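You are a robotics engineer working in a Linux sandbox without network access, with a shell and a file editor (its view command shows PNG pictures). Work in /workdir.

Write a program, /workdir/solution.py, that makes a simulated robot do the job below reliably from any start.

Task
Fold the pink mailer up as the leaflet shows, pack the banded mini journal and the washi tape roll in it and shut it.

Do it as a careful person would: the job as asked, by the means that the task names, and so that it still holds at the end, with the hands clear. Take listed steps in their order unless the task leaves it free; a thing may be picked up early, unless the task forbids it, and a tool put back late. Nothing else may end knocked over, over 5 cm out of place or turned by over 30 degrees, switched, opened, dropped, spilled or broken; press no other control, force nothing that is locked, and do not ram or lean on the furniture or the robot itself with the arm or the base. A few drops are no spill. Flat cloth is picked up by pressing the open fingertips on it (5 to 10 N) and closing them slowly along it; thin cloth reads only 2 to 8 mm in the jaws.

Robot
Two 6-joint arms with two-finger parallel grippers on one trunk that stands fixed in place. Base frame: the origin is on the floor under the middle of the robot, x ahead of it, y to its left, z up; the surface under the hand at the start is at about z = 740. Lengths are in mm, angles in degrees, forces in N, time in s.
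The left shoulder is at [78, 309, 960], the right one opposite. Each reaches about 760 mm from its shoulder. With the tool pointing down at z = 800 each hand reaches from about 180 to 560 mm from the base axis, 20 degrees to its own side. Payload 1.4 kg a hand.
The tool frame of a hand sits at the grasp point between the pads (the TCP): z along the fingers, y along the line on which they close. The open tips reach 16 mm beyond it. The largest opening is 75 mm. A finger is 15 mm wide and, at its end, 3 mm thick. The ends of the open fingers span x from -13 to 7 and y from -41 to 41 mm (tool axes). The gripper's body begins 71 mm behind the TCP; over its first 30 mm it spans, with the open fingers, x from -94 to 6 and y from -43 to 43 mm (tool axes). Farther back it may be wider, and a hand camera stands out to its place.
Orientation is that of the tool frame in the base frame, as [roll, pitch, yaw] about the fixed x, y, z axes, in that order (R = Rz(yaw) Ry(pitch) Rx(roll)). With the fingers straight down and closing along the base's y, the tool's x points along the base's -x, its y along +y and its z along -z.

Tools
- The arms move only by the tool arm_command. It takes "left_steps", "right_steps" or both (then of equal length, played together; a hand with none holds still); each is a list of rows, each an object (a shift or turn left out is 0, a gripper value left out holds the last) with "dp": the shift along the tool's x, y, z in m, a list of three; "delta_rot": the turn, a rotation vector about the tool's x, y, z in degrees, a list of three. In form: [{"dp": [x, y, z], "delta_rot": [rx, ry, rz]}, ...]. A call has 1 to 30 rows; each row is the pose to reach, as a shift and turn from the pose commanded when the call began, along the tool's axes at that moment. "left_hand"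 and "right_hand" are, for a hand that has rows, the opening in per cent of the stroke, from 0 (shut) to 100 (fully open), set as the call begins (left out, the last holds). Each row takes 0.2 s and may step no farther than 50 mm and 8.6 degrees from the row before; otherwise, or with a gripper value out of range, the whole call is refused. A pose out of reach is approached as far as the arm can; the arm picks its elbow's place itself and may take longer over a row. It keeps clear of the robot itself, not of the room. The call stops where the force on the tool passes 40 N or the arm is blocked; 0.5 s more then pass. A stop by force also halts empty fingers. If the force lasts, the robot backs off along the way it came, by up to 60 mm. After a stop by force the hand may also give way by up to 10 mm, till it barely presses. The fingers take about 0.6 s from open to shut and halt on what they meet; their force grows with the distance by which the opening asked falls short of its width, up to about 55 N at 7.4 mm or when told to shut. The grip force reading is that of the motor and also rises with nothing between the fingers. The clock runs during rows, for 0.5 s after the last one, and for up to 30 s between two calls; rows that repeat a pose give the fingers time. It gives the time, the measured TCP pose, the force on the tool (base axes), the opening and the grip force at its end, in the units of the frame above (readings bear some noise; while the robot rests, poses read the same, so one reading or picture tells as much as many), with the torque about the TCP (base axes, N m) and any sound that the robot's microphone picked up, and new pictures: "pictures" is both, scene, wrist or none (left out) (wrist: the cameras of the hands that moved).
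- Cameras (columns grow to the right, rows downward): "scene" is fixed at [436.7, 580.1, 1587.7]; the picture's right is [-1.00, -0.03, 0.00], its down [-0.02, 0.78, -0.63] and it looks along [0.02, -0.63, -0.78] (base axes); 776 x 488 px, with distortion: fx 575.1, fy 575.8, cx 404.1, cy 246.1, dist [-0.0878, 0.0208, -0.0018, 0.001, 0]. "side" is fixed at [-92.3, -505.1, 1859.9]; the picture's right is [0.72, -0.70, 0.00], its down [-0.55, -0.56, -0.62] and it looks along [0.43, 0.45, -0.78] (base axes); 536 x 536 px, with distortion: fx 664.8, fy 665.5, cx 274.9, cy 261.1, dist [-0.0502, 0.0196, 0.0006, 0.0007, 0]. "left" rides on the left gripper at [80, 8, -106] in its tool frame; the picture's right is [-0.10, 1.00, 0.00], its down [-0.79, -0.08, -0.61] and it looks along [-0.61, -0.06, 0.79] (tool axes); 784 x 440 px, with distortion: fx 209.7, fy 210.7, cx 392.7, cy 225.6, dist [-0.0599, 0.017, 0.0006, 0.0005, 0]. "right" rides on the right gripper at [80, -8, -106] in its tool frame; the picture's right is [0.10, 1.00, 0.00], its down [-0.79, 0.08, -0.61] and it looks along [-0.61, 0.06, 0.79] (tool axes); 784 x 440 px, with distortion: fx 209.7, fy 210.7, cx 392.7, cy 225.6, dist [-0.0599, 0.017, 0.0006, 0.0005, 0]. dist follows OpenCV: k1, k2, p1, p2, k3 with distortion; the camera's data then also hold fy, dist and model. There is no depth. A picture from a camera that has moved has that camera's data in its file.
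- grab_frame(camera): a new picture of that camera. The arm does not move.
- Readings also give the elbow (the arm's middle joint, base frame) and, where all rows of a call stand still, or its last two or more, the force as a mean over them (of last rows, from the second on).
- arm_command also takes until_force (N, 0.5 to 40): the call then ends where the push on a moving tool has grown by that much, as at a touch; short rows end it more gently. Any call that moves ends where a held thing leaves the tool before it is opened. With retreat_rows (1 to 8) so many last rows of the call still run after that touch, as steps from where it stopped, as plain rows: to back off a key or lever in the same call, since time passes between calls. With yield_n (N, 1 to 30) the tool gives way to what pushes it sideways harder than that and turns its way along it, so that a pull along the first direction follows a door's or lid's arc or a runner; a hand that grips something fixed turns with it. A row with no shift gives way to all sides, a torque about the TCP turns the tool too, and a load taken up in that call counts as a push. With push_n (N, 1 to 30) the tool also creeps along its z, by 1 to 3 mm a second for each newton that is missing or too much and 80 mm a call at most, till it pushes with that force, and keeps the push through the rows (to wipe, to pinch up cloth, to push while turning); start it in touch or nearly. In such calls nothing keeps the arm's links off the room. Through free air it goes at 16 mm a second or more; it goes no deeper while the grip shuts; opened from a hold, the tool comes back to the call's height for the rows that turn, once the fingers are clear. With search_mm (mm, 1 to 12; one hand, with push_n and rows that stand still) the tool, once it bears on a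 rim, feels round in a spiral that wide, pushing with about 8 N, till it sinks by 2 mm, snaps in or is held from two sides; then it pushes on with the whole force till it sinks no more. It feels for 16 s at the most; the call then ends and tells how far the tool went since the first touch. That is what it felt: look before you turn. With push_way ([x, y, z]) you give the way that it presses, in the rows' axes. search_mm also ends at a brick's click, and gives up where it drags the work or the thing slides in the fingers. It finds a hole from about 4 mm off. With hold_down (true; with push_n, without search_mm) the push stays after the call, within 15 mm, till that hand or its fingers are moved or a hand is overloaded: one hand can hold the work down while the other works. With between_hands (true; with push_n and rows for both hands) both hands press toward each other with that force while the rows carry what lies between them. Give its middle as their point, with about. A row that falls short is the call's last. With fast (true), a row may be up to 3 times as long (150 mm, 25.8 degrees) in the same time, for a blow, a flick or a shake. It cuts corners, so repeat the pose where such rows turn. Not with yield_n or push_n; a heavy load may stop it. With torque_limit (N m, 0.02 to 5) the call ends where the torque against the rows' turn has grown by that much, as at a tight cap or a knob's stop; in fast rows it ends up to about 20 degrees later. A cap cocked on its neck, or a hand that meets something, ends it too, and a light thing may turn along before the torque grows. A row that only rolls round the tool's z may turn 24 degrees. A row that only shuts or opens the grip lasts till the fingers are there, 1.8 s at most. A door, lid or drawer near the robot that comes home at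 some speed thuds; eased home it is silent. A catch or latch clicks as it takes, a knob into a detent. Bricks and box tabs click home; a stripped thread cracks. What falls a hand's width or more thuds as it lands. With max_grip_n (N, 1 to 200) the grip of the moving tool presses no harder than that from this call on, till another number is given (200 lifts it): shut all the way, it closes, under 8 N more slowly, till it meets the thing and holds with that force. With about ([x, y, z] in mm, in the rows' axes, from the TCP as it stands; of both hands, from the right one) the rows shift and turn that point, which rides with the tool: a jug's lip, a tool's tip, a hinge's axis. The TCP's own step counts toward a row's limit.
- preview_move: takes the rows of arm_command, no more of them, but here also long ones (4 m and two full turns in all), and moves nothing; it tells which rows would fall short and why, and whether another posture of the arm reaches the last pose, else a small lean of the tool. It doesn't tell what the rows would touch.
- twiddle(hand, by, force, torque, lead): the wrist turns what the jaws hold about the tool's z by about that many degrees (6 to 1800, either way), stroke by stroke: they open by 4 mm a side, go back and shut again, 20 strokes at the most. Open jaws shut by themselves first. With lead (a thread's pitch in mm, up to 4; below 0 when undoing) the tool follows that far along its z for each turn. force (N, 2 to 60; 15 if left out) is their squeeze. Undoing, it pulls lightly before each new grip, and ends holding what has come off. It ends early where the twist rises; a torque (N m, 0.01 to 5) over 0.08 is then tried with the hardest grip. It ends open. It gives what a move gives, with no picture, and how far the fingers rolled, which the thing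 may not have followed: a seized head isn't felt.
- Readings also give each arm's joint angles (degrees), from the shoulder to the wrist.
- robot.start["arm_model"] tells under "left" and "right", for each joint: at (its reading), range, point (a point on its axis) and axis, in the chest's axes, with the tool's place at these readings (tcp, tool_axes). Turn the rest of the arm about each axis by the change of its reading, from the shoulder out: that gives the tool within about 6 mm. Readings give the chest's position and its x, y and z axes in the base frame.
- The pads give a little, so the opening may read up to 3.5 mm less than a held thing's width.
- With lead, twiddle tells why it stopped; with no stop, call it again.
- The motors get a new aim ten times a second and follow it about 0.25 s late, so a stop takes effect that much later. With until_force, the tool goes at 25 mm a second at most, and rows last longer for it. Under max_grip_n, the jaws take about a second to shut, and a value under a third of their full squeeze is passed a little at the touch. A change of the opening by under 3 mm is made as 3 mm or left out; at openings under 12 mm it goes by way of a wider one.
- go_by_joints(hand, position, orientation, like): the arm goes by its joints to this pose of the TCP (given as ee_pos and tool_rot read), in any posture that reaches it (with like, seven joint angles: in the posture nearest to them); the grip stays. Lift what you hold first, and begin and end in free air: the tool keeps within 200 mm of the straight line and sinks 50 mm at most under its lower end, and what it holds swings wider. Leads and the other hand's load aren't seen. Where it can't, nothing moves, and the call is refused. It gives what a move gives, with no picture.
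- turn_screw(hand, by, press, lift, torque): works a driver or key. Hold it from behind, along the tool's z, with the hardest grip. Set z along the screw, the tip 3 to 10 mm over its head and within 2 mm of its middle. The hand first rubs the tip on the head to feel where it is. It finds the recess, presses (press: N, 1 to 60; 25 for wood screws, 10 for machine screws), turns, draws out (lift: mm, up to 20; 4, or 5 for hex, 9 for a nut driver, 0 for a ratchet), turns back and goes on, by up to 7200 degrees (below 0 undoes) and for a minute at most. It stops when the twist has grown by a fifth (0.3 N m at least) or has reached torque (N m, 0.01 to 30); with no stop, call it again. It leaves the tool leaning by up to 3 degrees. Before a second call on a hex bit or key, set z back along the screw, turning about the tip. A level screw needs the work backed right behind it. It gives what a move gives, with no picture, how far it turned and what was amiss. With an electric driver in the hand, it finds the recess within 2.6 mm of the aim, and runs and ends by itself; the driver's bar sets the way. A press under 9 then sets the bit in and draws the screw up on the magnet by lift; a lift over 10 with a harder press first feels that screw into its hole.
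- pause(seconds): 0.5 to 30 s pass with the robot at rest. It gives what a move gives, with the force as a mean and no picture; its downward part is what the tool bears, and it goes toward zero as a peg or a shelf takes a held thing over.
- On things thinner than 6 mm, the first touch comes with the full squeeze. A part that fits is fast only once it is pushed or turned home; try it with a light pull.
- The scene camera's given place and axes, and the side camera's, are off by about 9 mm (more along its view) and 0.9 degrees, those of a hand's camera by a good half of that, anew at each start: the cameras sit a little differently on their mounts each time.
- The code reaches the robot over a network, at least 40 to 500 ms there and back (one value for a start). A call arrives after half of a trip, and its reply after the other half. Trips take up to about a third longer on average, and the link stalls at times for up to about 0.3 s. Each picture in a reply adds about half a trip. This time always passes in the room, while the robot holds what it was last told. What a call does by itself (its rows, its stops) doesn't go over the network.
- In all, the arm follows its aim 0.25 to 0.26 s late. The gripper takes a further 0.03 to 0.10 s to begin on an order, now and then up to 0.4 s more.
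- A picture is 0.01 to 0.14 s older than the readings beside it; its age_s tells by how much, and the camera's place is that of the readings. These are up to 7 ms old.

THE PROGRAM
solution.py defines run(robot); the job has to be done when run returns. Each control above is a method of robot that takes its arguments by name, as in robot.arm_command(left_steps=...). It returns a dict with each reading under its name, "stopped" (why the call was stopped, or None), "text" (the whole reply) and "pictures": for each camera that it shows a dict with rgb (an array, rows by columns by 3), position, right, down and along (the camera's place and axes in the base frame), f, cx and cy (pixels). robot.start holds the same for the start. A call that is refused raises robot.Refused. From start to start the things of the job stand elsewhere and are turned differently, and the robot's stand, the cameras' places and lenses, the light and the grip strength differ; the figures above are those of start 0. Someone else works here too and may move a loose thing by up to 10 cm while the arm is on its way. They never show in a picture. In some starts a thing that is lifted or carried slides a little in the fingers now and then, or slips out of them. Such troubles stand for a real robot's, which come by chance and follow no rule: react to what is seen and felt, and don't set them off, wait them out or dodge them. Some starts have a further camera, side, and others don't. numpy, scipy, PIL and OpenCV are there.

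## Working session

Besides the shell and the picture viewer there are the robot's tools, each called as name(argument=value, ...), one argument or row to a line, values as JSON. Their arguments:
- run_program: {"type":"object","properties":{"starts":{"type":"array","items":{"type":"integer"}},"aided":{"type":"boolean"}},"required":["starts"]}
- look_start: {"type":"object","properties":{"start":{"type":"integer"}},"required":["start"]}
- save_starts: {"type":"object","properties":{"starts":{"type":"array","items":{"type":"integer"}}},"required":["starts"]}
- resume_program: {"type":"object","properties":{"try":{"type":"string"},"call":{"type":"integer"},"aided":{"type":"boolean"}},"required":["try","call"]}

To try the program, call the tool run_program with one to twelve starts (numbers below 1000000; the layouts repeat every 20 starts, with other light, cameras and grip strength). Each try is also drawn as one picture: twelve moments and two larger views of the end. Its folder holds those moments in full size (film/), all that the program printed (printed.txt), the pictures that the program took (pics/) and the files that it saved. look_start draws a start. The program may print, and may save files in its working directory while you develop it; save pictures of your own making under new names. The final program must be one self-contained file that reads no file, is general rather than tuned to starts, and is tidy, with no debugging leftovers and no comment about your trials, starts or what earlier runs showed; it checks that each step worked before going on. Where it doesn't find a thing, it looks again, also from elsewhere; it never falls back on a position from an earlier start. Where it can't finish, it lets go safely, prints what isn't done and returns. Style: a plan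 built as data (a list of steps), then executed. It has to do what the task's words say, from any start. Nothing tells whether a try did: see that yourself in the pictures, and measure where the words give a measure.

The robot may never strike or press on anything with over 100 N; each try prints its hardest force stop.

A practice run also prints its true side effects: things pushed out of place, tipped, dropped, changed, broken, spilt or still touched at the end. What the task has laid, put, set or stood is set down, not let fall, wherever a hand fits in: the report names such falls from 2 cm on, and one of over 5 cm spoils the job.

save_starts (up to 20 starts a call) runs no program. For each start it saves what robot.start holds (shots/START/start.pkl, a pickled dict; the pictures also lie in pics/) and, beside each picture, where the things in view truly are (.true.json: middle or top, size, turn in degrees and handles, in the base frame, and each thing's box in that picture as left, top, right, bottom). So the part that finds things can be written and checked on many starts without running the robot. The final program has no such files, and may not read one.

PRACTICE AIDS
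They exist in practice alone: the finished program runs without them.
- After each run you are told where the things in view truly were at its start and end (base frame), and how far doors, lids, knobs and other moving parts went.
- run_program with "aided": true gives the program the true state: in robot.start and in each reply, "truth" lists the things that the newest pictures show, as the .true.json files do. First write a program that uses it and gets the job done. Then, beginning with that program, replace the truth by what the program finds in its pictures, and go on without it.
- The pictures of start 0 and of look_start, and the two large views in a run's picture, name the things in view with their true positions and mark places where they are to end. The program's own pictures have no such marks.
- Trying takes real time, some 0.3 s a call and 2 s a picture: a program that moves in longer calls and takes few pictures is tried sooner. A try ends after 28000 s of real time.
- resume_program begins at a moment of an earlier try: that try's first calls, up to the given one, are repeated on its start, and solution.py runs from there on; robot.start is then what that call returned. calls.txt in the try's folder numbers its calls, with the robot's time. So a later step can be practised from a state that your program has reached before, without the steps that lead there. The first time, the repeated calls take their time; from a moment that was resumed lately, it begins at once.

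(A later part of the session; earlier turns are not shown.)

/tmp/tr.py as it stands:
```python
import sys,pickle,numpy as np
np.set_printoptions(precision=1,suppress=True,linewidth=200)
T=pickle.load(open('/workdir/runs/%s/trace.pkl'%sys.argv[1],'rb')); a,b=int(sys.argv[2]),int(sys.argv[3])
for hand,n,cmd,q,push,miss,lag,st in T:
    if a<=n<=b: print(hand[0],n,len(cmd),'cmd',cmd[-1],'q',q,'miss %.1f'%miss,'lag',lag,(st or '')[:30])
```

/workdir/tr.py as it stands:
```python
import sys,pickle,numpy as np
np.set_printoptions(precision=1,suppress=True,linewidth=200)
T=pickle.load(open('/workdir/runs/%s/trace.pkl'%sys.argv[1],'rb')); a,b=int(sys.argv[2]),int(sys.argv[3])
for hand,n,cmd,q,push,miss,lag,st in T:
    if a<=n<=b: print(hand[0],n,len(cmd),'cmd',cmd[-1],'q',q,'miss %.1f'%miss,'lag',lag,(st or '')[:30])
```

```bash
cd /workdir && cat src/e_plan.py && cat src/d1_bench.py && ./lg.sh 146_start78 'MARK.*rbe' 60 200
```

```text
# ---------------------------------------------------------------- the plan
# A step's place is how the mailer is brought to where the hands can work on it, and its hold how one hand keeps it
# there. Place, hold and action are each a method of Job with its arguments. folds are the least angles that the
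# creases must be seen to have afterwards; a tab counts as 1 once it has clicked.

Step = namedtuple('Step', 'title place hold action folds')

LINED_UP = Job.line_up,
ON_THE_LEFT = Job.fetch, 378, 205, -89
IN_THE_MIDDLE = Job.fetch, 405, 92, -88

BY_FLAP = Job.take_flap, 'left'
BY_LID = Job.steady_back, 'left', 378, 200, -88
FLAT_ON_TABLE = Job.pin_floor, 'right', *SCOOP_PIN
LEFT_ON_FLOOR = Job.pin_floor, 'left', -30, -21, 45
RIGHT_ON_FLOOR = Job.pin_floor, 'right', 33, -15, 57, 37
LEFT_ON_WALL = Job.pin_wall, 'left'
LEFT_ON_CONTENTS = Job.pin_contents, 'left', 68, 30, 31
RIGHT_ON_CONTENTS = Job.pin_contents, 'right', 80, 41, 29

PLAN = [
    Step('find the mailer', None, None, (Job.survey,), {}),
    Step('lift a side flap to carry it by', LINED_UP, FLAT_ON_TABLE, (Job.crease_flap, 'left'), {'left top': 32}),
    Step('fold up the back wall', None, BY_FLAP, (Job.twist_wall, 'back'), {'back': 58}),
    Step('fold up the front wall', None, BY_FLAP, (Job.twist_wall, 'front'), {'front': 66}),
    Step('fold in the right back ear', ON_THE_LEFT, LEFT_ON_FLOOR, (Job.poke_ear, 'right', 'back'), {'right back ear': 68}),
    Step('fold in the right front ear', ON_THE_LEFT, LEFT_ON_FLOOR, (Job.poke_ear, 'right', 'front'), {'right front ear': 68}),
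    Step('crease the right side wall', ON_THE_LEFT, LEFT_ON_FLOOR, (Job.prepare_wall, 'right'), {'right top': 30, 'right outer': 10}),
    Step('stand the right side wall', ON_THE_LEFT, LEFT_ON_FLOOR, (Job.stand_wall, 'right'), {'right outer': 36}),
    Step('roll the right inner wall in', None, BY_LID, (Job.roll_right_wall,), {'right tab': 1}),
    Step('lean the lid back', IN_THE_MIDDLE, RIGHT_ON_FLOOR, (Job.lean_lid, 'left'), {}),
    Step('fold in the left back ear', IN_THE_MIDDLE, RIGHT_ON_FLOOR, (Job.poke_ear, 'left', 'back'), {'left back ear': 68}),
    Step('fold in the left front ear', IN_THE_MIDDLE, RIGHT_ON_FLOOR, (Job.poke_ear, 'left', 'front'), {'left front ear': 68}),
    Step('crease the left side wall', IN_THE_MIDDLE, RIGHT_ON_FLOOR, (Job.prepare_wall, 'left'), {'left outer': 10}),
    Step('stand the left side wall', IN_THE_MIDDLE, RIGHT_ON_FLOOR, (Job.stand_wall, 'left'), {'left outer': 36}),
    Step('roll the left inner wall in', IN_THE_MIDDLE, RIGHT_ON_FLOOR, (Job.roll_wall, 'left'), {'left tab': 1}),
    Step('pack the washi tape', IN_THE_MIDDLE, None, (Job.pack, 'tape'), {}),
    Step('pack the journal', IN_THE_MIDDLE, None, (Job.pack, 'journal'), {}),
    Step('fold the left lid wing', IN_THE_MIDDLE, RIGHT_ON_CONTENTS, (Job.fold_wing, 'left'), {'left wing': 80}),
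    Step('fold the right lid wing', IN_THE_MIDDLE, LEFT_ON_CONTENTS, (Job.fold_wing, 'right'), {'right wing': 80}),
    Step('fold the tuck flap', IN_THE_MIDDLE, LEFT_ON_WALL, (Job.bend_tuck, 'right'), {'flap': 52}),
    Step('shut the lid', IN_THE_MIDDLE, LEFT_ON_WALL, (Job.shut_lid, 'right'), {'lid': 74}),
    Step('press the lid home', None, None, (Job.press_lid, 'right'), {'lid': 84}),
    Step('see that it stays shut', None, None, (Job.wait_clear,), {'lid': 84}),
]
ATTEMPTS = 4


def shortfall(job, step):
    """The creases that are not folded as far as the step asks."""
    state = {**job.box.angles, **{side + ' tab': side in job.fast_sides() for side in HANDS}}
    return [name for name, least in step.folds.items() if state[name] < least]


def perform(job, step):
    if step.place:
        step.place[0](job, *step.place[1:])
    if step.hold != job.hold:
        job.change_hold(step.hold)
    step.action[0](job, *step.action[1:])
    job.look()
    require(not shortfall(job, step), 'not folded far enough: ' + ', '.join(shortfall(job, step)))


def execute(job, plan):
    """Do the steps in turn. After trouble, go back to any whose folds have sprung open. Gives the steps that are not done."""
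    waiting, troubles, upset, mishaps = list(plan), Counter(), False, (Trouble, job.rig.robot.Refused)
    while waiting and max(troubles.values(), default=0) < ATTEMPTS:
        try:
            if upset:
                job.regroup()
                job.mark('regrouped')  #dev
                recent = plan[max(0, plan.index(waiting[0]) - 4):-1]
                waiting = [step for step in recent if (shortfall(job, step) if step.folds else step in waiting)] + plan[-1:]
            upset = False
            job.step = waiting[0].title  #dev
            perform(job, waiting[0])
            job.mark(waiting[0].title)  #dev
            del waiting[0]
        except mishaps as trouble:
            print('%s: %s' % (waiting[0].title, trouble))
            job.mark('TROUBLE ' + waiting[0].title); job.troubles.append(waiting[0].title)  #dev
            troubles[waiting[0].title] += 1
            upset = True
    if upset:
        with suppress(*mishaps):
            job.regroup()
    return waiting


def run(robot):
    undone = execute(Job(robot), PLAN)
    print('Not done: ' + '; '.join(step.title for step in undone) if undone else 'The mailer is folded, packed and shut.')


# ---------------------------------------------------------------- looking and getting about

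TRAIL = 100
FIXTURES = {'board': (shift(), np.array([[-50, -90, -50], [50, 90, 20]])),
            'leaflet': (rot(x=LEAFLET_SLOPE), np.array([[-210, -5, -120], [210, 300, 0]]))}


def back_off(T, distance):
    return T @ shift(z=-distance)


def down(force):
    return np.array([0, 0, -force])


class Bench:
    """The robot, and what it knows of the table before it."""

    def __init__(self, robot):
        self.rig = Rig(robot)
        self.eyes = Eyes(self.rig)
        self.box = self.seen = Mailer(np.eye(4))
        self.fixtures, self.grips, self.pins, self.clicks_before = {}, {}, set(), {}
        self.hold = self.taken = None
        self.chance = np.random.default_rng(0)

    def level(self):
        return on_table(*place_of(self.box.frame))

    def room(self, points, names=FIXTURES):
        """How far points are from the order board with its items, and from the leaflet."""
        room = np.full(np.shape(points)[:-1], 500.0)
        for name in set(names) & set(self.fixtures):
            room = np.minimum(room, off_block(apply(inv(self.fixtures[name] @ FIXTURES[name][0]), points), FIXTURES[name][1]))
        return room

    def obstacles(self, names=FIXTURES):
        """A function that tells how far points are from the mailer and from these fixtures."""
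        card = cKDTree(self.box.dots())
        return lambda points: np.minimum(card.query(points)[0], self.room(points, names))

    def reach(self, hand, pose, width=None):
        self.rig.travel(hand, pose, self.obstacles(), width)

    def approach(self, hand, pose, width=None):
        """Reach a pose that depends on the mailer and look from there, till the mailer is where it was thought to be."""
        for _ in range(3):
            aimed = pose()
            self.reach(hand, aimed, width)
            self.look(hand)
            if np.linalg.norm(gap(aimed, pose())) < 20:
                return
            if not self.clear(hand):
                self.draw_back(hand)
                self.look(hand)
        raise Trouble('the mailer does not stay in place')

    def clear(self, hand):
        return self.rig.clearance(hand, [inverse(hand, self.rig[hand].pose)[0]], self.obstacles()).min() > 10

    def draw_back(self, hand):
        T = self.rig[hand].pose
        way = [back_off(T, 45), shift(z=35) @ back_off(T, 45)]
        self.go(hand, *[pose if leeway(hand, [pose]) > 0 else shift(z=20) @ T for pose in way], speed=60)

    def swung(self, hand, T):
        """The pose turned about the vertical through the fingertips by as little as brings it well within reach."""
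        tip, angles = shift(*apply(T, TIP)), np.arange(-14, 15)
        poses = np.array([tip @ rot(z=angle) @ inv(tip) @ T for angle in angles])
        return poses[np.argmax(np.minimum(leeways(hand, poses), 8) - np.abs(angles) / 4)]

    def go(self, hand, *waypoints, **options):
        return self.rig.move({hand: list(waypoints)}, **options)

    def park(self, hand, distance=190):
        """Wait beside the mailer, with the camera on it."""
        y = np.clip(self.box.frame[1, 3] - SIDE[hand] * distance, -330, 470)
        self.reach(hand, tip_at((np.interp(y, (380, 470), (355, 300)), y, TABLE + 150), rot(x=10 * SIDE[hand]) @ DOWN))

    def fast_sides(self):
        """The sides whose tabs have been heard to click since their rolling began."""
        return [side for side, clicks in self.clicks_before.items() if self.rig.clicks > clicks]

    def look(self, hand=None):
        """See how the mailer stands and is folded; the camera of the hand that is to work on it counts most."""
        views = self.eyes.views(trusted=hand)
        aloft = (self.rig[hand].pose for hand, (name, _) in self.grips.items() if name not in ('lid', 'front'))
        fast = {name: angle for side in self.fast_sides() for name, angle in rolled(side).items()}
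        box = follow(self.box.folded(fast), self.seen, views, next(aloft, None), [*fast, *[name for name, _ in self.grips.values()]])
        require(support(box, views) > 0.58, 'the mailer does not look as it should')
        self.box = self.seen = box
        self.grips = {hand: (name, inv(self.box.panel(name)) @ self.rig[hand].pose) for hand, (name, _) in self.grips.items()}

    def spot(self, name, seek, middle, step):
        """The frame of a thing that seek(views) finds near middle; if need be the right hand looks from further places."""
        earlier = []
        for x, y in middle + step * np.array([(0, 0), (1, 0), (-1, 0), (0, -1), (0, 1)]):
            lean = np.interp(x, (300, 600), (0, 30))
            self.reach('right', tip_at((np.clip(x - 10 - 3.3 * lean, 270, 480), y, TABLE + 150), rot(y=-lean) @ DOWN), STROKE)
            self.go('right', self.rig['right'].aim)
            earlier += self.eyes.views(['right'])
            score, frame = seek(earlier + self.eyes.views(self.eyes.fixed))
            print('  spot', name, round(score, 2), place_of(frame))  #dev
            if score > 0.7:
                return frame
        raise Trouble('the %s is not to be seen' % name)

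    def stand(self, box, x, y, *stance):
        """The mailer at a stance, or as much to the left of it as keeps it off the order board."""
        for aside in range(0, 31, 5):
            placed = box.placed(x, y + aside, *stance)
            if self.room(placed.dots(), ['board']).min() > 8:
                break
        return placed

    def lookouts(self, hand, count=8):
        """Unlike poses from which a hand's camera sees most of the flat mailer, in a short round."""
        chance, rim, middle, poses = self.chance, self.box.corners(), 100 - 100 * SIDE[hand], []
        for _ in range(3000):
            point = chance.uniform((280, middle - 160, TABLE + 60), (440, middle + 160, TABLE + 150))
            T = tip_at(point, rot(z=-90) @ leaning(hand, *chance.uniform((0, 0, -130), (120, 55, 60))))
            x, y, z = apply(inv(T @ self.eyes.given[hand]), rim).T
            seen = (np.abs(x) < 1.8 * z) & (np.abs(y) < z) & ((np.abs(x) > 0.55 * z) | (y < 0))
            if seen.mean() > 0.6:
                balls = apply(T, hand_shape(STROKE)[:, :3])
                if balls[:, 2].min() > TABLE + 55 and self.room(balls, ['leaflet']).min() > 60 and leeway(hand, [T]) > 9:
                    poses.append(T)
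        require(len(poses) >= count, 'the %s hand cannot get a view of the mailer' % hand)
        q, chosen = np.vstack([self.rig[hand].q, inverse(hand, np.array(poses))[0]]), [0]
        apart = np.linalg.norm(q[:, None] - q, axis=2)
        for _ in range(count):
            chosen.append(apart[chosen].min(0).argmax())
        for k in range(count):
            chosen[k + 1:] = sorted(chosen[k + 1:], key=apart[chosen[k]].__getitem__)
        return [poses[k - 1] for k in chosen[1:]]

    def sight_round(self, hand):
        """Take a hand round the flat mailer, and calibrate anew after each good picture."""
        eyes = self.eyes
        for pose in self.lookouts(hand):
            with suppress(Trouble):
                self.reach(hand, pose, STROKE)
            self.go(hand, self.rig[hand].aim)
            names = [hand] + [name for name in eyes.fixed if not eyes.sighted(name)]
            if any([eyes.sight(name, eyes.view(name), self.box) for name in names]):
                self.box = eyes.calibrate(self.box)
                print('  sight', hand, len(eyes.sightings), np.abs(eyes.miss).max().round(1))  #dev
            else:  #dev
                print('  NO sight', hand)  #dev

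    def find_leaflet(self, views):
        """The leaflet stands behind the mailer and faces the robot."""
        score, frame = PATTERNS['leaflet'].seek(views, 0, (660, 150), 200, self.box)
        print('  leaflet', round(score, 2), place_of(frame))  #dev
        if score > 0.4:
            self.fixtures['leaflet'] = frame

    def survey(self):
        """Find the flat mailer and the leaflet, and calibrate the arms and cameras on the mailer."""
        eyes = self.eyes
        eyes.reset()
        views = eyes.views()
        self.box = fit(find(self.box, views), views, flat_doubt(15, 5), (24, 16, 8, 4))[0]
        require(sum(eyes.sight(name, view, self.box) for name, view in zip([*eyes.fixed, *HANDS], views)) >= 2, 'the flat mailer is not to be seen')
        self.find_leaflet(views)
        for hand in HANDS[::-1]:
            self.box = eyes.calibrate(self.box)
            self.park(OTHER[hand], 400)
            for _ in range(3):
                if eyes.sighted(hand) < 7:
                    self.sight_round(hand)
            require(eyes.sighted(hand) >= 5, 'the %s camera saw too little of the mailer' % hand)
        eyes.fixed = {name: pose for name, pose in eyes.fixed.items() if eyes.sighted(name)}
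        require(eyes.fixed, 'no fixed camera shows the mailer')
        self.park('left', 400)
        self.fixtures['board'] = self.spot('order board', lambda views: PATTERNS['board'].seek(views, 4, (400, -150), 260, self.box), (410, -210), 110)
        views = eyes.views()
        require(max(support(self.box, [view]) for view in views) > 0.6, 'the mailer was moved while it was being measured')
        self.seen, eyes.calibrated = self.box, True
        self.find_leaflet(views)
MARK 154 back t=273 [362 221 -98 34 0 0] back=85 lw=2 lo=2 lt=46 li=5 rbe=-5
 159 look 6 li li=13(4)  
 slip 5.2
 164 look 6 li li=13(5) 
 168 in | err [ 1.2 -1.8 -0.9] F [ 0.6 -2.4 0.9] w 55.1
 169 bitten | err [-0.6 -0.1 -1.1] F [-0.3 -1.1 -2. ] w 2.2
 170 twisted | err [ -1.7 6.7 -13.5] F [ 1.4 -2.1 0.5] w 3.2
 177 look 3 ro li=13(7) 
MARK 177 front t=328 [381 207 -88 3 0 2] front=85 back=68 lfe=-7 lbe=-8 lt=48 li=7 rfe=-2 rbe=-6
 183 look 7 li lt=44(49) li=13(8) 
 188 look 3 rw lt=44(49) 
 191 pinned | err [0.5 2.7 1.1] F [-3. -1.6 19.2] w 0.0
 196 look 10 ri off [ 1 -7 -2 0 0 -1] 
 201 ear 85 | err [-8.6 27.6 55. ] F [ 7. -0.4 10. ] w 0.0
rbe: the right back ear is caught
MARK 201 TROUBLE rbe t=367 [388 207 -88 0 0 1] front=78 back=69 lfe=-9 lbe=-5 lt=48 li=10 rfe=-4 rbe=-3
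 208 look 2 front 
 214 look 3 lw lt=44(50) 
MARK 214 regrouped t=380 [381 216 -89 0 0 -2] front=78 back=70 lfe=-8 lbe=-9 lw=-2 lo=-3 lt=50 li=11 rfe=-3 rbe=-6
 220 look 3 lfe lt=44(49) 
 223 pinned | err [1.7 1. 0.8] F [-2.2 -2.7 18.1] w 0.0
 228 look 6 ri off [ 1 -4 -2 0 0 0] 
 settle miss 12
rbe: the right hand is caught on something
MARK 232 TROUBLE rbe t=404 [385 216 -89 0 0 2] front=76 back=69 lfe=-8 lbe=-6 lt=47 li=11 rfe=-3 rbe=-3
 239 look 46 ri rw=0(-6) rt=1(40) 
241 STOP ('stopped in row 7 (right hand): the arm was blocked; the commanded pose is now the measured one', [368.8, 10.4, 913.9], [-6.0, -5.1, -1.7], [38.5, 43.1, 0.0, 61.2, 71.8, 82.1, 39.7])
rbe: the right arm was stopped on its way
MARK 243 TROUBLE rbe t=420 [382 215 -89 0 0 0] front=77 back=69 lfe=-8 lbe=-6 lt=47 li=12 rfe=-3 rbe=-4 rw=-6 rt=40
 247 look 4 rw lt=44(51) 
 253 look 3 lo lt=44(50)  
MARK 253 regrouped t=426 [381 217 -89 0 0 -1] front=77 back=70 lfe=-8 lbe=-9 lo=-2 lt=50 li=11 rfe=-3 rbe=-7
 259 look 3 rfe lt=44(50) 
 262 pinned | err [-0.6 1.1 0.8] F [-2.5 -3. 18. ] w 0.0
 267 look 7 ri off [ 1 -4 -2 0 0 0] 
 settle miss 8
 272 ear 85 | err [-12.3 22.6 56. ] F [ 6.7 -0.6 8.3] w 0.0
rbe: the right back ear is caught
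MARK 272 TROUBLE rbe t=454 [385 216 -89 0 0 1] front=76 back=70 lfe=-8 lbe=-6 lt=48 li=11 rfe=-3 rbe=-3
 279 look 2 front 
 285 look 2 lw 
```

```bash
cd /workdir && sed -n 540,600p src/d_skills.py; ls runs/146_start78 runs/146_start78/pics | head -30; python3 tr.py 146_start78 192 201 | cut -c1-200
```

```text
        creased = self.box.angles[hand + ' top'] > 32
        self.take_flap(hand)
        if not creased:
            self.break_top(hand)
        self.lift_wall(hand)

    def roll_right_wall(self):
        self.right_front()
        self.roll_wall('right')

    def take_front(self, hand):
        self.bite(hand, *FRONT_GRIP, 34)

    def fetch(self, *place):
        """Unless the mailer is at this place, slide it there by its front wall, or by its lid if that is in the hand."""
        off = gap(self.box.frame, self.stand(self.box, *place).frame)
        if np.linalg.norm(off[:2]) < 25 and abs(off[5]) < 7 or self.box.angles['lid'] > 30:
            return
        if 'left' not in self.grips or self.grips['left'][0] != 'lid':
            self.change_hold((Job.take_front, 'left'))
        self.park('right')
        self.bring(self.stand(self.box, *place), press=-1)
        self.look()
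        self.rig.learn_lag('left')
        self.bring(self.stand(self.box, *place), press=-1)
        self.rig['left'].relax(0.3)
        self.bring(self.box, press=4)

    def lean_lid(self, hand):
        """Push the lid back a little, so that its wing is out of a side flap's way."""
        def finger(angle, off, force=0):
            P = self.box.folded({'lid': angle}).panel('lid')
            turn = rot(z=place_of(self.box.frame)[2]) @ leaning(hand, 31, 40, -52)
            return pushing(tip_at(apply(P, (68 * SIDE[hand], 85, off)), turn), P[:3, 2] * -force)

        rest = self.box.angles['lid']
        self.reach(hand, finger(rest, 25)[0], 0)
        self.go(hand, finger(rest, 8), finger(-12, 3, 1), speed=50)
        self.rig.learn_lag(hand, 0.6)
        self.go(hand, finger(-18, 3, 1), speed=30, dwell=5)
        self.peek('leant', hand, all=['back', 'lid'])  #dev
        self.go(hand, finger(rest, 25), speed=50)
        self.box = self.box.folded({'lid': -5})
        self.look(hand)
        require(self.box.angles['back'] + self.box.angles['lid'] < 94, 'the lid still leans over the floor')

    def seek_item(self, name, views, middle, span):
        """How clearly the views show an item near middle, and the frame under it."""
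        found, off_mailer = [], self.obstacles([])
        for face, base in product(ITEMS[name].faces, (4, 0)):
            score, frame = PATTERNS[face].seek(views, 16 + base, middle, span, self.box)
            if (self.room(frame[:3, 3], ['board']) < 0) == (base > 0) and off_mailer(frame[:3, 3]) > 18:
                found.append((score, shift(z=base) @ frame))
        return max(found, key=lambda row: row[0], default=(0, frame))

    def grasp(self, name, frame):
        """The pose in which the right hand takes an item most easily."""
        item, things = ITEMS[name], self.obstacles(['leaflet'])

        def pose(turn, lean, skew):
            return frame @ rot(z=turn) @ tip_at((0, -item.offset, 4), leaning('right', skew, lean))
runs/146_start78:
calls.txt
film
film.png
log.txt
look_0072.pkl
look_0080.pkl
look_0086.pkl
look_0094.pkl
look_0104.pkl
look_0125.pkl
look_0131.pkl
look_0137.pkl
look_0142.pkl
look_0154.pkl
look_0159.pkl
look_0164.pkl
look_0177.pkl
look_0183.pkl
look_0188.pkl
look_0196.pkl
look_0208.pkl
look_0214.pkl
look_0220.pkl
look_0228.pkl
look_0239.pkl
look_0247.pkl
look_0253.pkl
look_0259.pkl
look_0267.pkl
r 192 7 cmd [27.2 78.6 34.6 54.4 51.8 34.6] q [27.3 78.4 33.  55.7 51.9 35. ] miss 9.5 lag [-0.  0. -0.  0.  0. -0.] 
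r 197 3 cmd [28.6 86.8 23.8 55.1 52.7 38. ] q [28.4 87.3 24.4 55.9 52.4 38.1] miss 16.7 lag [-0.1  0.2  1.3 -1.  -0.1 -0.3] 
r 198 1 cmd [28.8 86.2 22.4 55.2 53.  38.1] q [28.7 87.7 20.3 56.7 52.8 38.2] miss 3.0 lag [ 0.1 -0.4 -0.2 -0.9  0.2 -0.1] 
r 199 1 cmd [28.8 85.4 24.2 54.7 53.  38.2] q [28.7 85.7 21.3 55.3 52.7 38.2] miss 18.6 lag [ 0.1 -1.2  1.6 -1.4  0.2 -0.1] 
r 200 1 cmd [28.7 86.1 25.2 55.4 53.  38.2] q [28.7 84.4 26.6 53.6 52.8 38.2] miss 2.9 lag [ 0.1 -0.5  2.6 -0.7  0.2 -0. ] 
r 201 11 cmd [39.7 49.7 97.2 -2.  76.5 71.2] q [37.8 45.7 97.  -8.4 76.3 71.9] miss 62.2 lag [ 0.1 -0.5  2.6 -0.7  0.2 -0. ] 
```

```bash
cd /workdir && cat src/a_core.py
```

```text
import re
from collections import Counter, namedtuple
from contextlib import suppress
from functools import cached_property
from itertools import product

import cv2
import numpy as np
from scipy.linalg import block_diag, expm
from scipy.spatial import cKDTree
from scipy.spatial.transform import Rotation

TABLE = 740.0
HANDS = ('left', 'right')
SIDE = {'left': -1, 'right': 1}
OTHER = {'left': 'right', 'right': 'left'}


class Trouble(Exception):
    """A step did not go as it should."""


def require(condition, complaint):
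    if not condition:
        raise Trouble(complaint)


# ---------------------------------------------------------------- frames

def rot(x=0.0, y=0.0, z=0.0):
    """Rigid motion that turns by a rotation vector in degrees."""
    T = np.eye(4)
    T[:3, :3] = cv2.Rodrigues(np.radians([x, y, z]))[0]
    return T


def shift(x=0.0, y=0.0, z=0.0):
    T = np.eye(4)
    T[:3, 3] = x, y, z
    return T


def turn_of(T):
    return np.degrees(Rotation.from_matrix(T[..., :3, :3]).as_rotvec())


def nudged(T, step):
    """T shifted by step[:3] and turned about its own origin by step[3:], both along the outer axes."""
    return shift(*(T[:3, 3] + step[:3])) @ rot(*step[3:]) @ shift(*-T[:3, 3]) @ T


def gap(A, B):
    """The step that nudges A onto B."""
    return np.r_[B[:3, 3] - A[:3, 3], turn_of(B[:3, :3] @ A[:3, :3].T)]


def apply(T, points):
    return np.asarray(points, float) @ T[:3, :3].T + T[:3, 3]


def on_table(x, y, yaw):
    return shift(x, y, TABLE) @ rot(z=yaw)


def place_of(T):
    return np.array([T[0, 3], T[1, 3], np.degrees(np.arctan2(T[1, 0], T[0, 0]))])


def sin(degrees):
    return np.sin(np.radians(degrees))


def cos(degrees):
    return np.cos(np.radians(degrees))


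inv = np.linalg.inv


# ---------------------------------------------------------------- the arms

DOWN = np.diag([-1.0, 1, -1, 1])
JOINT_LOW = np.array([-148, -88, 2, -88, 2, -118.0])
JOINT_HIGH = np.array([173, 118, 175, 88, 178, 118.0])
JOINT_REST = np.array([0, 0, 90, 90, 90, 0.0])
STIFFNESS = np.array([80, 80, 80, 10, 10, 10.0]) * 1000
FLEX = np.array([0.05, 0.05, 0.05, 0.43, 0.6, 0.43]) / 1000
PIVOTS = np.array([[60, 0, 919.1], [80, 0, 960], [80, 0, 1224], [325, 0, 1284], [325, 0, 1210], [325, 0, 1210]])
TCP_AT_REST = np.array([281, 0, 1043.7])
WRIST = np.array([-44, 0, -166.3])
TIP = np.array([7.0, 0, 16])
BEAM = np.array([[-100, -400, 800], [172, 400, 895]])
SHOULDER = np.array([70, 300, 945])
STROKE = 75.0


def forward(hand, q):
    """Tool pose at joint angles q, with each joint's pivot and axis."""
    s = -SIDE[hand]
    axes = np.array([[0, 0, -s], [0, 1, 0], [0, 1, 0], [0, 1, 0], [s, 0, 0], [0, 0, s]], float)
    T, pivots, turned = np.eye(4), [], []
    for pivot, axis, angle in zip(PIVOTS + [0, 300 * s, 0], axes, q - JOINT_REST):
        pivots.append(apply(T, pivot))
        turned.append(T[:3, :3] @ axis)
        T = T @ shift(*pivot) @ rot(*axis * angle) @ shift(*-pivot)
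    return T @ shift(*TCP_AT_REST + [0, 300 * s, 0]) @ DOWN, np.array(pivots), np.array(turned)


def inverse(hand, T):
    """Joint angles for tool poses T, and the reach that the arm has to spare there."""
    s = -SIDE[hand]
    R = T[..., :3, :3]
    wrist = T[..., :3, 3] + R @ WRIST - [60, 300 * s, 960]
    swing = np.arctan2(wrist[..., 1], wrist[..., 0])
    c, n = np.cos(swing)[..., None], np.sin(swing)[..., None]
    Q = R @ DOWN[:3, :3]
    out, across = c * Q[..., 0, :] + n * Q[..., 1, :], c * Q[..., 1, :] - n * Q[..., 0, :]
    pitch = np.arctan2(out[..., 2], Q[..., 2, 2])
    x = np.hypot(wrist[..., 0], wrist[..., 1]) - 20 + 74 * np.sin(pitch)
    z = wrist[..., 2] + 74 * np.cos(pitch)
    upper, fore, span = 264, np.hypot(245, 60), np.hypot(x, z)
    bend = np.arccos(np.clip((span ** 2 - upper ** 2 - fore ** 2) / (2 * upper * fore), -1, 1))
    shoulder = np.arctan2(x, z) - np.arctan2(fore * np.sin(bend), upper + fore * np.cos(bend))
    elbow = bend + np.arctan2(60, 245)
    q = [-s * swing, shoulder, elbow, pitch - shoulder - elbow + np.pi,
         np.pi / 2 - s * np.arcsin(np.clip(across[..., 2], -1, 1)), s * np.arctan2(across[..., 0], across[..., 1])]
    return np.degrees(np.stack(q, -1)), upper + fore - span


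def joint_torques(hand, q, push):
    """The torques in N mm with which the joints exert the wrench push, and those that the arm's weight puts on them."""
    T, pivots, axes = forward(hand, q)
    weights = ((12, pivots[1:3].mean(0), 2), (8.3, pivots[2:4].mean(0), 3), (8, pivots[4], 4), (6, apply(T, [-44, 0, -90]), 6))
    moments = sum(np.cross(at - pivots, [0, 0, -weight]) * (np.arange(6) < joints)[:, None] for weight, at, joints in weights)
    return np.sum(axes * (np.cross(T[:3, 3] - pivots, push[:3]) + push[3:]), 1), np.sum(axes * moments, 1)


def tip_speeds(hand, q):
    """How each joint moves the fingertips."""
    T, pivots, axes = forward(hand, q)
    return np.cross(axes, apply(T, TIP) - pivots)


def digging(hand, T, way):
    """By how much friction presses a fingertip that slides along way into the table, for each newton of it."""
    speeds = tip_speeds(hand, inverse(hand, T)[0])
    give = speeds[:, 2] / STIFFNESS @ speeds
    return give @ way / give[2]


def hand_shape(width):
    """The gripper, its camera and the wrist as balls (x, y, z, radius) in the tool frame."""
    balls = []
    for z, back, thick in ((14, -2, 3), (7, -11, 4), (0, -20, 5), (-11, -35, 8), (-22, -50, 12), (-33, -98, 15), (-48, -98, 20)):
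        r = thick / 2
        for x in np.linspace(back + r, 7 - r, 2 + int((7 - back) / 12)):
            balls += [(x, s * (width / 2 + r), z - r + 2, r) for s in (-1, 1)]
    balls += [(x, y, -86, 16) for x in np.linspace(-80, -8, 4) for y in np.linspace(-29, 29, 4)]
    balls += [(x, 0, -120, 8) for x in (5, 20, 35, 50, 65)]
    return np.array(balls + [(86, 0, -118, 19), (-44, 0, -125, 34), (-44, 0, -166, 42)])


BULK = hand_shape(STROKE)[-24:]


def arm_shape(hand, q, width):
    T, pivots, axes = forward(hand, q)
    balls = hand_shape(width)
    balls[:, :3] = apply(T, balls[:, :3])
    motor = [np.r_[pivots[4] + axes[4] * -SIDE[hand] * k, 36] for k in (35, 65)]
    span = pivots[3] - pivots[2]
    knee = pivots[2] + 0.27 * span + 0.18 * np.cross(span, axes[2])
    forearm = np.c_[np.vstack([np.linspace(pivots[3], knee, 5), (knee + pivots[2]) / 2]), [38, 38, 38, 40, 46, 48]]
    return np.vstack([balls, motor, forearm])


def off_block(points, block):
    """How far points lie outside a block between two corners; below zero inside it."""
    beyond = np.maximum(block[0] - points, points - block[1])
    return np.linalg.norm(np.maximum(beyond, 0), axis=-1) + np.minimum(beyond.max(-1), 0)


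def off_trunk(points):
    """How far points lie from the beam that bears the arms, and from the shoulders."""
    x, y, z = np.moveaxis(points, -1, 0)
    return np.minimum(off_block(points, BEAM), np.linalg.norm(np.stack([x, np.abs(y), z], -1) - SHOULDER, axis=-1) - 65)


def bulk(poses):
    """The balls of the gripper's body, the camera and the wrist at these poses: their places and radii."""
    return np.einsum('...ij,kj->...ki', poses[..., :3, :3], BULK[:, :3]) + poses[..., None, :3, 3], BULK[:, 3]


def leeways(hand, poses):
    """How easily an arm takes each of these poses, in degrees or the like; below zero it can't."""
    poses = np.asarray(poses)
    (q, spare), (points, radii) = inverse(hand, poses), bulk(poses)
    return np.min([(q - JOINT_LOW).min(-1), (JOINT_HIGH - q).min(-1), spare / 2, (off_trunk(points) - radii).min(-1) / 3], 0)


def leeway(hand, poses):
    return leeways(hand, poses).min()


class Arm:
    """What is known of one arm: its calibration, its last command and its last readings."""

    def __init__(self, hand, reply):
        self.hand = hand
        self.calibrate(np.zeros(18))
        self.lag = np.zeros(6)
        self.read(reply)
        self.forget()

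    def calibrate(self, errors):
        """errors: of the arm's foot, of its joints' zeros and of its camera's mount, six of each."""
        foot = shift(*PIVOTS[0] - [0, 300 * SIDE[self.hand], 0])
        self.errors, self.zero = errors, errors[6:12]
        self.foot, self.mount = nudged(foot, errors[:6]) @ inv(foot), nudged(np.eye(4), errors[12:])

    def read(self, reply):
        self.reading = shift(*reply[self.hand + '_ee_pos'])
        self.reading[:3, :3] = Rotation.from_euler('xyz', reply[self.hand + '_tool_rot'], degrees=True).as_matrix()
        self.q = inverse(self.hand, self.reading)[0]
        self.width = reply[self.hand + '_width']
        self.force = np.array(reply[self.hand + '_contact_force'])

    def forget(self):
        """Take the place where the arm stands as its command."""
        self.push, self.agreed = np.zeros(6), False
        self.command, self.aim = self.reading.copy(), self.pose

    def relax(self, keep=0.0):
        """Drop the lag that was learnt against a load, or most of it."""
        self.lag = keep * self.lag

    def bend(self, q, push):
        exerted, weight = joint_torques(self.hand, q, push)
        return self.zero + FLEX * (weight - exerted)

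    def place(self, q, push=np.zeros(6)):
        """Where the tool truly is when the joints read q."""
        return self.foot @ forward(self.hand, q + self.bend(q, push))[0]

    def joints(self, T, push=np.zeros(6)):
        """What the joints read when the tool truly is at T; at a limit of the wrist, the tool leans about the fingertips."""
        q = inverse(self.hand, inv(self.foot) @ T)[0]
        q = q - self.bend(q, push)
        excess = (q - np.clip(q, JOINT_LOW, JOINT_HIGH))[3:]
        if excess.any():
            speeds = tip_speeds(self.hand, q)
            q = q + np.r_[np.linalg.solve(speeds[:3].T, excess @ speeds[3:]), -excess]
        return q

    @property
    def pose(self):
        return self.place(self.q, self.push)

    @property
    def miss(self):
        """How far the fingertips are from where they are aimed."""
        return np.linalg.norm(apply(self.pose, TIP) - apply(self.aim, TIP))

    def pushed(self, force):
        """The waypoint where the tool is aimed, with force added to its push."""
        return self.aim, self.push + pushing(self.aim, force)[1]

    def order(self, aim, push):
        """The command under which the soft joints hold the tool at aim while it exerts the wrench push."""
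        q = self.joints(aim, push)
        q = q + np.degrees(joint_torques(self.hand, q, push)[0] / STIFFNESS) + self.lag
        return forward(self.hand, np.clip(q, JOINT_LOW, JOINT_HIGH))[0]


def pushing(T, force, at=TIP):
    """A waypoint where the tool exerts force (base axes) at its point at."""
    force = np.asarray(force, float)
    return T, np.r_[force, np.cross(T[:3, :3] @ at, force)]


class Rig:
    """Moves the two arms in true base coordinates."""

    def __init__(self, robot):
        self.robot = robot
        self.reply = robot.start
        self.clicks = 0
        self.arms = {hand: Arm(hand, robot.start) for hand in HANDS}

    def __getitem__(self, hand):
        return self.arms[hand]

    def take(self, reply):
        self.reply = reply
        self.clicks += sum(line.count('click') for line in reply['text'].splitlines() if line.startswith('heard'))
        for arm in self.arms.values():
            arm.read(reply)

    def wait(self, seconds):
        self.take(self.robot.pause(seconds=seconds))

    def rows(self, paths, speed, spin):
        """Cut the paths, which have equally many waypoints, into rows (command, aim, push) that keep time."""
        rows = {hand: [(self[hand].command, self[hand].aim, self[hand].push)] for hand in paths}
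        for points in zip(*paths.values()):
            legs, count = {}, 1
            for hand, point in zip(paths, points):
                command, aim, push = rows[hand][-1]
                goal, wrench = point if isinstance(point, tuple) else (point, np.zeros(6))
                step, pace = gap(aim, goal), gap(command, self[hand].order(goal, wrench))
                count = max(np.linalg.norm(step[:3]) / (0.2 * speed), np.linalg.norm(step[3:]) / (0.2 * spin),
                            np.linalg.norm(pace[:3]) / min(40, 8 + 0.2 * speed), np.linalg.norm(pace[3:]) / 7, count)
                legs[hand] = aim, step, push, wrench, gap(self[hand].order(aim, push), command)
            for k in np.linspace(0, 1, int(np.ceil(count)) + 1)[1:]:
                for hand, (aim, step, push, wrench, slack) in legs.items():
                    T, w = nudged(aim, step * k), push + (wrench - push) * k
                    rows[hand].append((nudged(self[hand].order(T, w), slack * (1 - k)), T, w))
        return {hand: part[1:] for hand, part in rows.items()}

    def move(self, paths, speed=100, spin=30, dwell=0, width=None, **options):
        """Follow waypoints {hand: [pose or pushing(...)]} in straight lines; True if nothing stopped the arms."""
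        longest = max(map(len, paths.values()))
        rows = self.rows({hand: path + path[-1:] * (longest - len(path)) for hand, path in paths.items()}, speed, spin)
        count = max(map(len, rows.values()))
        for hand, part in rows.items():
            rows[hand] = part + part[-1:] * dwell
            if width is not None:
                options[hand + '_hand'] = float(np.clip(width / STROKE * 100, 0, 100))
        for first in range(0, count + dwell, 30):
            for hand, part in rows.items():
                steps = [inv(self[hand].command) @ row[0] for row in part[first:first + 30]]
                options[hand + '_steps'] = [{'dp': (D[:3, 3] / 1000).tolist(), 'delta_rot': turn_of(D).tolist()} for D in steps]
            self.take(self.robot.arm_command(**options))
            for hand, part in rows.items():
                self[hand].command, self[hand].aim, self[hand].push = part[first:first + 30][-1]
                TRACE.append((hand, self.robot.n, [inverse(hand, r[0])[0] for r in part[first:first + 30]], self[hand].q, self[hand].push, self[hand].miss, self[hand].lag.copy(), self.reply['stopped']))  #dev
            why = self.reply['stopped']
            if why or 'out of reach' in self.reply['text']:
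                self.recover(rows)
                if why and 'left the tool' in why:
                    done = min(first + int(re.search(r'row (\d+)', why + ' row 1').group(1)), count + dwell) - 1
                    return self.move({hand: [row[1:] for row in part[done:]] for hand, part in rows.items()}, speed, spin)
                return False
        return True

    def recover(self, moved):
        """After a stop all commands lapse: a hand that stood pressing presses again."""
        lapsed = [arm for arm in self.arms.values() if self.reply['stopped'] or arm.hand in moved]
        pressing = {arm.hand: [(arm.aim, arm.push)] for arm in lapsed if arm.hand not in moved and arm.push.any()}
        for arm in lapsed:
            self.agree(arm.hand)
        if pressing:
            self.move(pressing, speed=60)

    def agree(self, hand):
        """Command the pose where the arm stands in full, so that the robot counts later steps from the same pose."""
        arm = self[hand]
        arm.forget()
        with suppress(self.robot.Refused):
            turn = Rotation.from_matrix(arm.command[:3, :3]).as_euler('xyz', degrees=True)
            self.take(self.robot.go_by_joints(hand=hand, position=arm.command[:3, 3].tolist(), orientation=turn.tolist(), like=self.reply[hand + '_joint angles']))
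            arm.agreed = True
        print('  agreed', hand, arm.agreed, gap(arm.command, arm.reading), self.reply['stopped'])  #dev

    def learn_lag(self, hand, gain=0.8):
        arm = self[hand]
        miss = arm.joints(arm.aim, arm.push) - arm.q
        arm.lag = np.clip(arm.lag + gain * miss, -5, 5)
        return arm.miss

    def settle(self, hand, within=1.5):
        """In free air, bring the fingertips to where they are aimed."""
        for _ in range(3):
            if self.learn_lag(hand) < within:
                return
            self.move({hand: [self[hand].aim]})
        self[hand].miss > 4 and print('  settle miss %.0f' % self[hand].miss)  #dev
        require(self[hand].miss < 10, 'the %s hand is caught on something' % hand)

    def clearance(self, hand, path, things, width=None):
        """At each of the joint angles in path, the room that the arm has from things, the table, the beam and the other arm."""
        other = self[OTHER[hand]]
        far, room = arm_shape(other.hand, inverse(other.hand, other.pose)[0], other.width), []
        for q in path:
            balls = arm_shape(hand, q, self[hand].width if width is None else width)
            at, radius = balls[:, :3], balls[:, 3]
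            between = np.linalg.norm(at[:, None] - far[:, :3], axis=2) - far[:, 3] - 15
            room.append(np.min([things(at), at[:, 2] - TABLE - 5, off_trunk(at), between.min(1)] - radius, 1))
        return np.array(room)

    def route(self, hand, goal, things, width):
        """Joint angles along a way to goal that keeps clear, or at least as clear as its ends are."""
        start, out = self[hand].aim, -SIDE[hand]
        ends = [inverse(hand, T)[0] for T in (start, goal)]
        first, last = self.clearance(hand, ends, things, width) - 2

        def detours(T):
            moves = [(0, 0, 0), (0, 0, 35), -45 * T[:3, 2], (0, 30 * out, 10), (0, 65 * out, 12), (0, 50 * out, 35), (0, 0, 80),
                     (0, 90 * out, 60), (30, 0, 140), (-50, 60 * out, 120), (20, 140 * out, 120), (0, 60 * out, 220)]
            return [(np.abs(m).sum(), inverse(hand, shift(*m) @ T)[0]) for m in moves if not any(m) or leeway(hand, [shift(*m) @ T]) > 0]

        best = None
        for (_, a), (_, b) in sorted(product(detours(start), detours(goal)), key=lambda pair: pair[0][0] + pair[1][0]):
            knots = ends[0], a, b, ends[1]
            path = [q for p, r in zip(knots, knots[1:]) for q in np.linspace(p, r, 1 + int(np.ceil(np.abs(r - p).max() / 3)))[1:]]
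            path = path or ends[1:]
            gone = np.cumsum(np.abs(np.diff([ends[0]] + path, axis=0)).max(1))[:, None]
            wanted = np.minimum(18, np.minimum(first + gone / 2, last + (gone[-1] - gone) / 2))
            lack = (wanted - self.clearance(hand, path, things, width)).max()
            if best is None or lack < best[0]:
                best = lack, path
            if lack <= 0:
                break
        (best[0] > 0 or min(*first, *last) < 0) and print('  route lack %.0f' % best[0], first + 2, last + 2)  #dev
        return best[1]

    def travel(self, hand, goal, things, width=None):
        """Take a hand through free air to the pose goal; things gives the room round points."""
        require(leeway(hand, [goal]) > -4, 'the %s hand cannot reach its place' % hand)
        if not self[hand].agreed:
            self.agree(hand)
        self[hand].relax()
        poses, path = [forward(hand, q)[0] for q in self.route(hand, goal, things, width)], [self[hand].aim]
        for T, following in zip(poses, poses[1:]):
            step = gap(path[-1], following)
            if np.linalg.norm(step[:3]) > 38 or np.linalg.norm(step[3:]) > 7:
                path.append(T)
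        require(self.move({hand: path[1:] + poses[-1:]}, speed=200, spin=36, width=width), 'the %s arm was stopped on its way' % hand)
        self.learn_lag(hand)
```

```bash
cd /workdir && cat src/dev.py | head -120; grep -n -i 'hard\|force stop' runs/146_start78/printed.txt | head; sed -n 190,203p runs/146_start78/calls.txt | cut -c1-200
```

```text
# ---------------------------------------------------------------- development only
import pickle, os, sys, time, builtins, traceback
np.set_printoptions(precision=1, suppress=True, linewidth=200)
def print(*a):
    with open('log.txt','a') as f: builtins.print(*a,file=f)
def things(r):
    t=r.get('truth')
    if isinstance(t,dict): t=t.get('things',t)
    return {x['name']:x for x in t or []}
def tname(n):
    return 'pink mailer '+{'front':'front wall','back':'back wall','lid':'lid','flap':'tuck flap'}.get(n,n.replace('wing','lid wing').replace('outer','outer wall').replace('inner','inner wall').replace('top','wall top'))
def short(n): return ''.join(w[0] for w in n.split()) if ' ' in n else n
def true_box(t,box):
    from scipy.optimize import least_squares
    known=[n for n in CREASES if tname(n) in t]; ang={n:t[tname(n)]['now'] if n in known else box.angles[n] for n in CREASES}
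    free=[n for n in CREASES if n not in known]
    def make(x): return Mailer(nudged(box.frame,x[:6]),{**ang,**{n:ang[n]+v for n,v in zip(free,x[6:])}})
    def res(x):
        M=make(x); P=M.panels(); r=[0.02*x]
        if 'pink mailer' in t: r.append(apply(M.frame,[0,0,1.5])-t['pink mailer']['centre']-[0,0,0.3])
        for n in known:
            c=t[tname(n)]; H=P[n]; p=np.array(c['pivot'])-H[:3,3]+[0,0,0.3]; ax=np.array(c['axis'])
            r+=[(p@H[:3,1:3])*0.7,60*np.cross(ax,H[:3,0])]
        return np.concatenate(r)
    return make(least_squares(res,np.zeros(6+len(free)),diff_step=None,x_scale=1,max_nfev=6).x),known
class Spy:
    def __init__(s,robot,n=0): s.r=robot; s.n=n; s.start=robot.start; s.Refused=robot.Refused; s.truth={}
    def __getattr__(s,k):
        def f(**a):
            r=getattr(s.r,k)(**a); s.n+=1
            if k=='grab_frame': s.truth.update(things(r))
            if r.get('stopped'):
                h='left' if 'left hand' in r['stopped'] else 'right'; print(s.n,'STOP',r['stopped'][:70] if 'left the tool' in r['stopped'] else (r['stopped'][:260],r[h+'_ee_pos'],r[h+'_contact_force'],r[h+'_joint angles']))
            for l in r['text'].split('\n'):
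                if 'out of reach' in l:
                    h=l.split()[0]; print(s.n,'!! out of reach',h,l[l.find('(row'):][:90],r.get(h+'_ee_pos'),r.get(h+'_tool_rot'))
                elif 'sound' in l or 'heard' in l: print(s.n,'!!',l[:150])
            return r
        return f
def pack_view(v): return dict(pic={**{k:x for k,x in v.picture.items() if k!='rgb'}},png=cv2.imencode('.png',v.picture['rgb'])[1],pose=v.pose.copy(),doubt=v.doubt,balls=v.balls,white=v.white)
PEEK=''; CHEAT=True; TRACE=[]
SHORT={'find the mailer': 'survey', 'lift a side flap to carry it by': 'scoop1', 'fold up the back wall': 'back', 'fold up the front wall': 'front', 'fold in the right back ear': 'rbe', 'fold in the right front ear': 'rfe', 'crease the right side wall': 'scoop2', 'stand the right side wall': 'stand', 'roll the right inner wall in': 'roll', 'lean the lid back': 'lean', 'fold in the left back ear': 'lbe', 'fold in the left front ear': 'lfe', 'crease the left side wall': 'lift', 'stand the left side wall': 'stand2', 'roll the left inner wall in': 'roll2', 'pack the washi tape': 'pack1', 'pack the journal': 'pack2', 'fold the left lid wing': 'wing1', 'fold the right lid wing': 'wing2', 'fold the tuck flap': 'bend', 'shut the lid': 'shut', 'press the lid home': 'press', 'see that it stays shut': 'end'}
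PLAN=[p._replace(title=SHORT.get(p.title,p.title)) for p in PLAN]
class DevJob(Job):
    def __init__(s,robot,state=None):
        if state: Eyes.__init__=lambda e,rig: setattr(e,'rig',rig)
        Job.__init__(s,Spy(robot)); s.gauge=np.eye(4); s.step=''; s.hold=None; s.cheats=0
        if state:
            d=pickle.load(open('/workdir/runs/%s/st_%d.pkl'%state,'rb')); s.rig.robot.n=state[1]
            for h in HANDS: s.rig[h].agreed=True; s.rig[h].__dict__.update(d[h])
            s.box=s.seen=Mailer(d['frame'],d['angles']); s.__dict__.update(d['more']); s.rig.clicks=d.get('clicks',0); s.eyes.__dict__.update(d['eyes'])
        raw=s.eyes.views
        def views(*a,**k):
            s.rig.robot.truth={}; V=raw(*a,**k); s.shots=[pack_view(v) for v in V]; return V
        s.eyes.views=views
    def mark(s,tag=''):
        n=s.rig.robot.n; d={h:s.rig[h].__dict__ for h in HANDS}
        d.update(clicks=s.rig.clicks,frame=s.box.frame,angles=s.box.angles,more={k:v for k,v in s.__dict__.items() if k not in ('rig','box','seen','eyes','shots','hold')}|{'hold':s.hold and (s.hold[0].__name__,)+s.hold[1:]},eyes={k:v for k,v in s.eyes.__dict__.items() if k not in ('rig','views')})
        pickle.dump(d,open('st_%d.pkl'%n,'wb')); print('MARK',n,tag,'t=%.0f'%s.rig.reply['time'],s.box.stance().round().astype(int),' '.join('%s=%.0f'%(short(n),a) for n,a in s.box.angles.items() if abs(a)>2))
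    def true(s):
        M,known=true_box(s.rig.robot.truth,Mailer(inv(s.gauge)@s.box.frame,s.box.angles)); return Mailer(s.gauge@M.frame,M.angles),known
    def diff(s,M,known,all=None,least=2.5):
        o=['%s%s%.0f%s'%(short(n),'=' if n in known else '~',M.angles[n],'' if all else '(%.0f)'%s.box.angles[n]) for n in (all or CREASES) if all or abs(M.angles[n]-s.box.angles[n])>=least]
        d=gap(np.eye(4),inv(s.box.frame)@M.frame)
        if np.abs(d).max()>=1.5: o.append('off %s'%d.round().astype(int))
        return o,d
    def peek(s,tag='',hand=None,cam='scene',all=None):
        o=[]
        if PEEK=='all' or s.step in PEEK.split():
            s.rig.robot.truth={}
            for c in cam.split(): s.rig.robot.grab_frame(camera=c)
            o=s.diff(*s.true(),all)[0]
        for h in (hand or '').split():
            a=s.rig[h]; R=s.box.frame[:3,:3].T
            o.append('| err %s F %s w %.1f'%(R@(apply(a.pose,TIP)-apply(a.aim,TIP)),R@a.force,a.width))
        print(' ',s.rig.robot.n,tag,' '.join(o))
    def survey(s):
        Job.survey(s)
        if s.rig.robot.truth:
            s.gauge=np.eye(4); M=true_box(s.rig.robot.truth,s.box)[0]; M=true_box(s.rig.robot.truth,M)[0].placed(*place_of(M.frame)); s.gauge=s.box.frame@inv(M.frame); print('  gauge',place_of(s.box.frame)-place_of(M.frame),'miss',s.eyes.miss.std().round(2))
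    def look(s,hand=None):
        prior,before,grips=s.box,s.seen,dict(s.grips)
        try: Job.look(s,hand)
        except Trouble: s.note(prior,before,grips,hand,'LOST'); raise
        s.note(prior,before,grips,hand,'JUMP %s'%(place_of(s.box.frame)-place_of(prior.frame)) if np.linalg.norm(gap(prior.frame,s.box.frame))>25 else '')
    def note(s,prior,before,grips,hand,tag):
        if not s.rig.robot.truth: return
        M,known=s.true(); o,d=s.diff(M,known,least=4); n=s.rig.robot.n
        pickle.dump(dict(shots=s.shots,prior=(prior.frame,prior.angles),before=(before.frame,before.angles),true=(M.frame,M.angles),known=known,held=bool(grips),grip=next((s.rig[h].pose for h in grips),None),hand=hand,step=s.step),open('look_%04d.pkl'%n,'wb'))
        e={k:np.linalg.norm(M.corners_of(k)-s.box.corners_of(k),axis=1).max() for k in known+['floor']}; k=max(e,key=e.get); far=e['floor']>5
        print(' ',n,'look %.0f %s'%(e[k],short(k)),' '.join(o),tag,'CHEAT'*bool(CHEAT and e[k]>7))
        if CHEAT and e[k]>7:
            s.cheats+=1; s.box=Mailer(M.frame if far else s.box.frame,M.angles)
            if not s.grips: s.box=s.box.placed(*place_of(s.box.frame))
            s.seen=s.box; s.grips={h:(k,inv(s.box.panel(k))@s.rig[h].pose) for h,(k,_) in s.grips.items()}
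def play(robot,state=None,first=None,last=None):
    j=DevJob(robot,state); names=[p.title for p in PLAN]; t0=time.time(); j.troubles=[]
    i0=names.index(first) if first else 0; i1=names.index(last)+1 if last else len(PLAN)
    if isinstance(j.hold,tuple): j.hold=(getattr(Job,j.hold[0]),)+j.hold[1:]
    plan=[p._replace(action=(DevJob.survey,)) if p.title=='survey' else p for p in PLAN[i0:i1]]
    try:
        SETUP(j); left=execute(j,plan); t=j.rig.robot.truth; pickle.dump(TRACE,open('trace.pkl','wb'))
        builtins.print('LEFT '+left[0].title if left else 'done',j.troubles,j.cheats,'cheats',j.rig.clicks,'clicks %.0fs'%(time.time()-t0))
    except Exception as e:
        print(traceback.format_exc()[-900:]); builtins.print('CRASH',j.step,j.rig.robot.n,repr(e)[:80]); j.eyes.views()
def SETUP(j): pass
190 351.1 s arm_command
191 354.3 s arm_command
192 356.6 s arm_command
193 356.9 s grab_frame
194 357.4 s grab_frame
195 357.9 s grab_frame
196 358.5 s grab_frame
197 360.6 s arm_command
198 361.6 s arm_command
199 362.7 s arm_command
200 363.7 s arm_command
201 366.8 s arm_command
202 368.4 s arm_command
203 369.9 s arm_command
```

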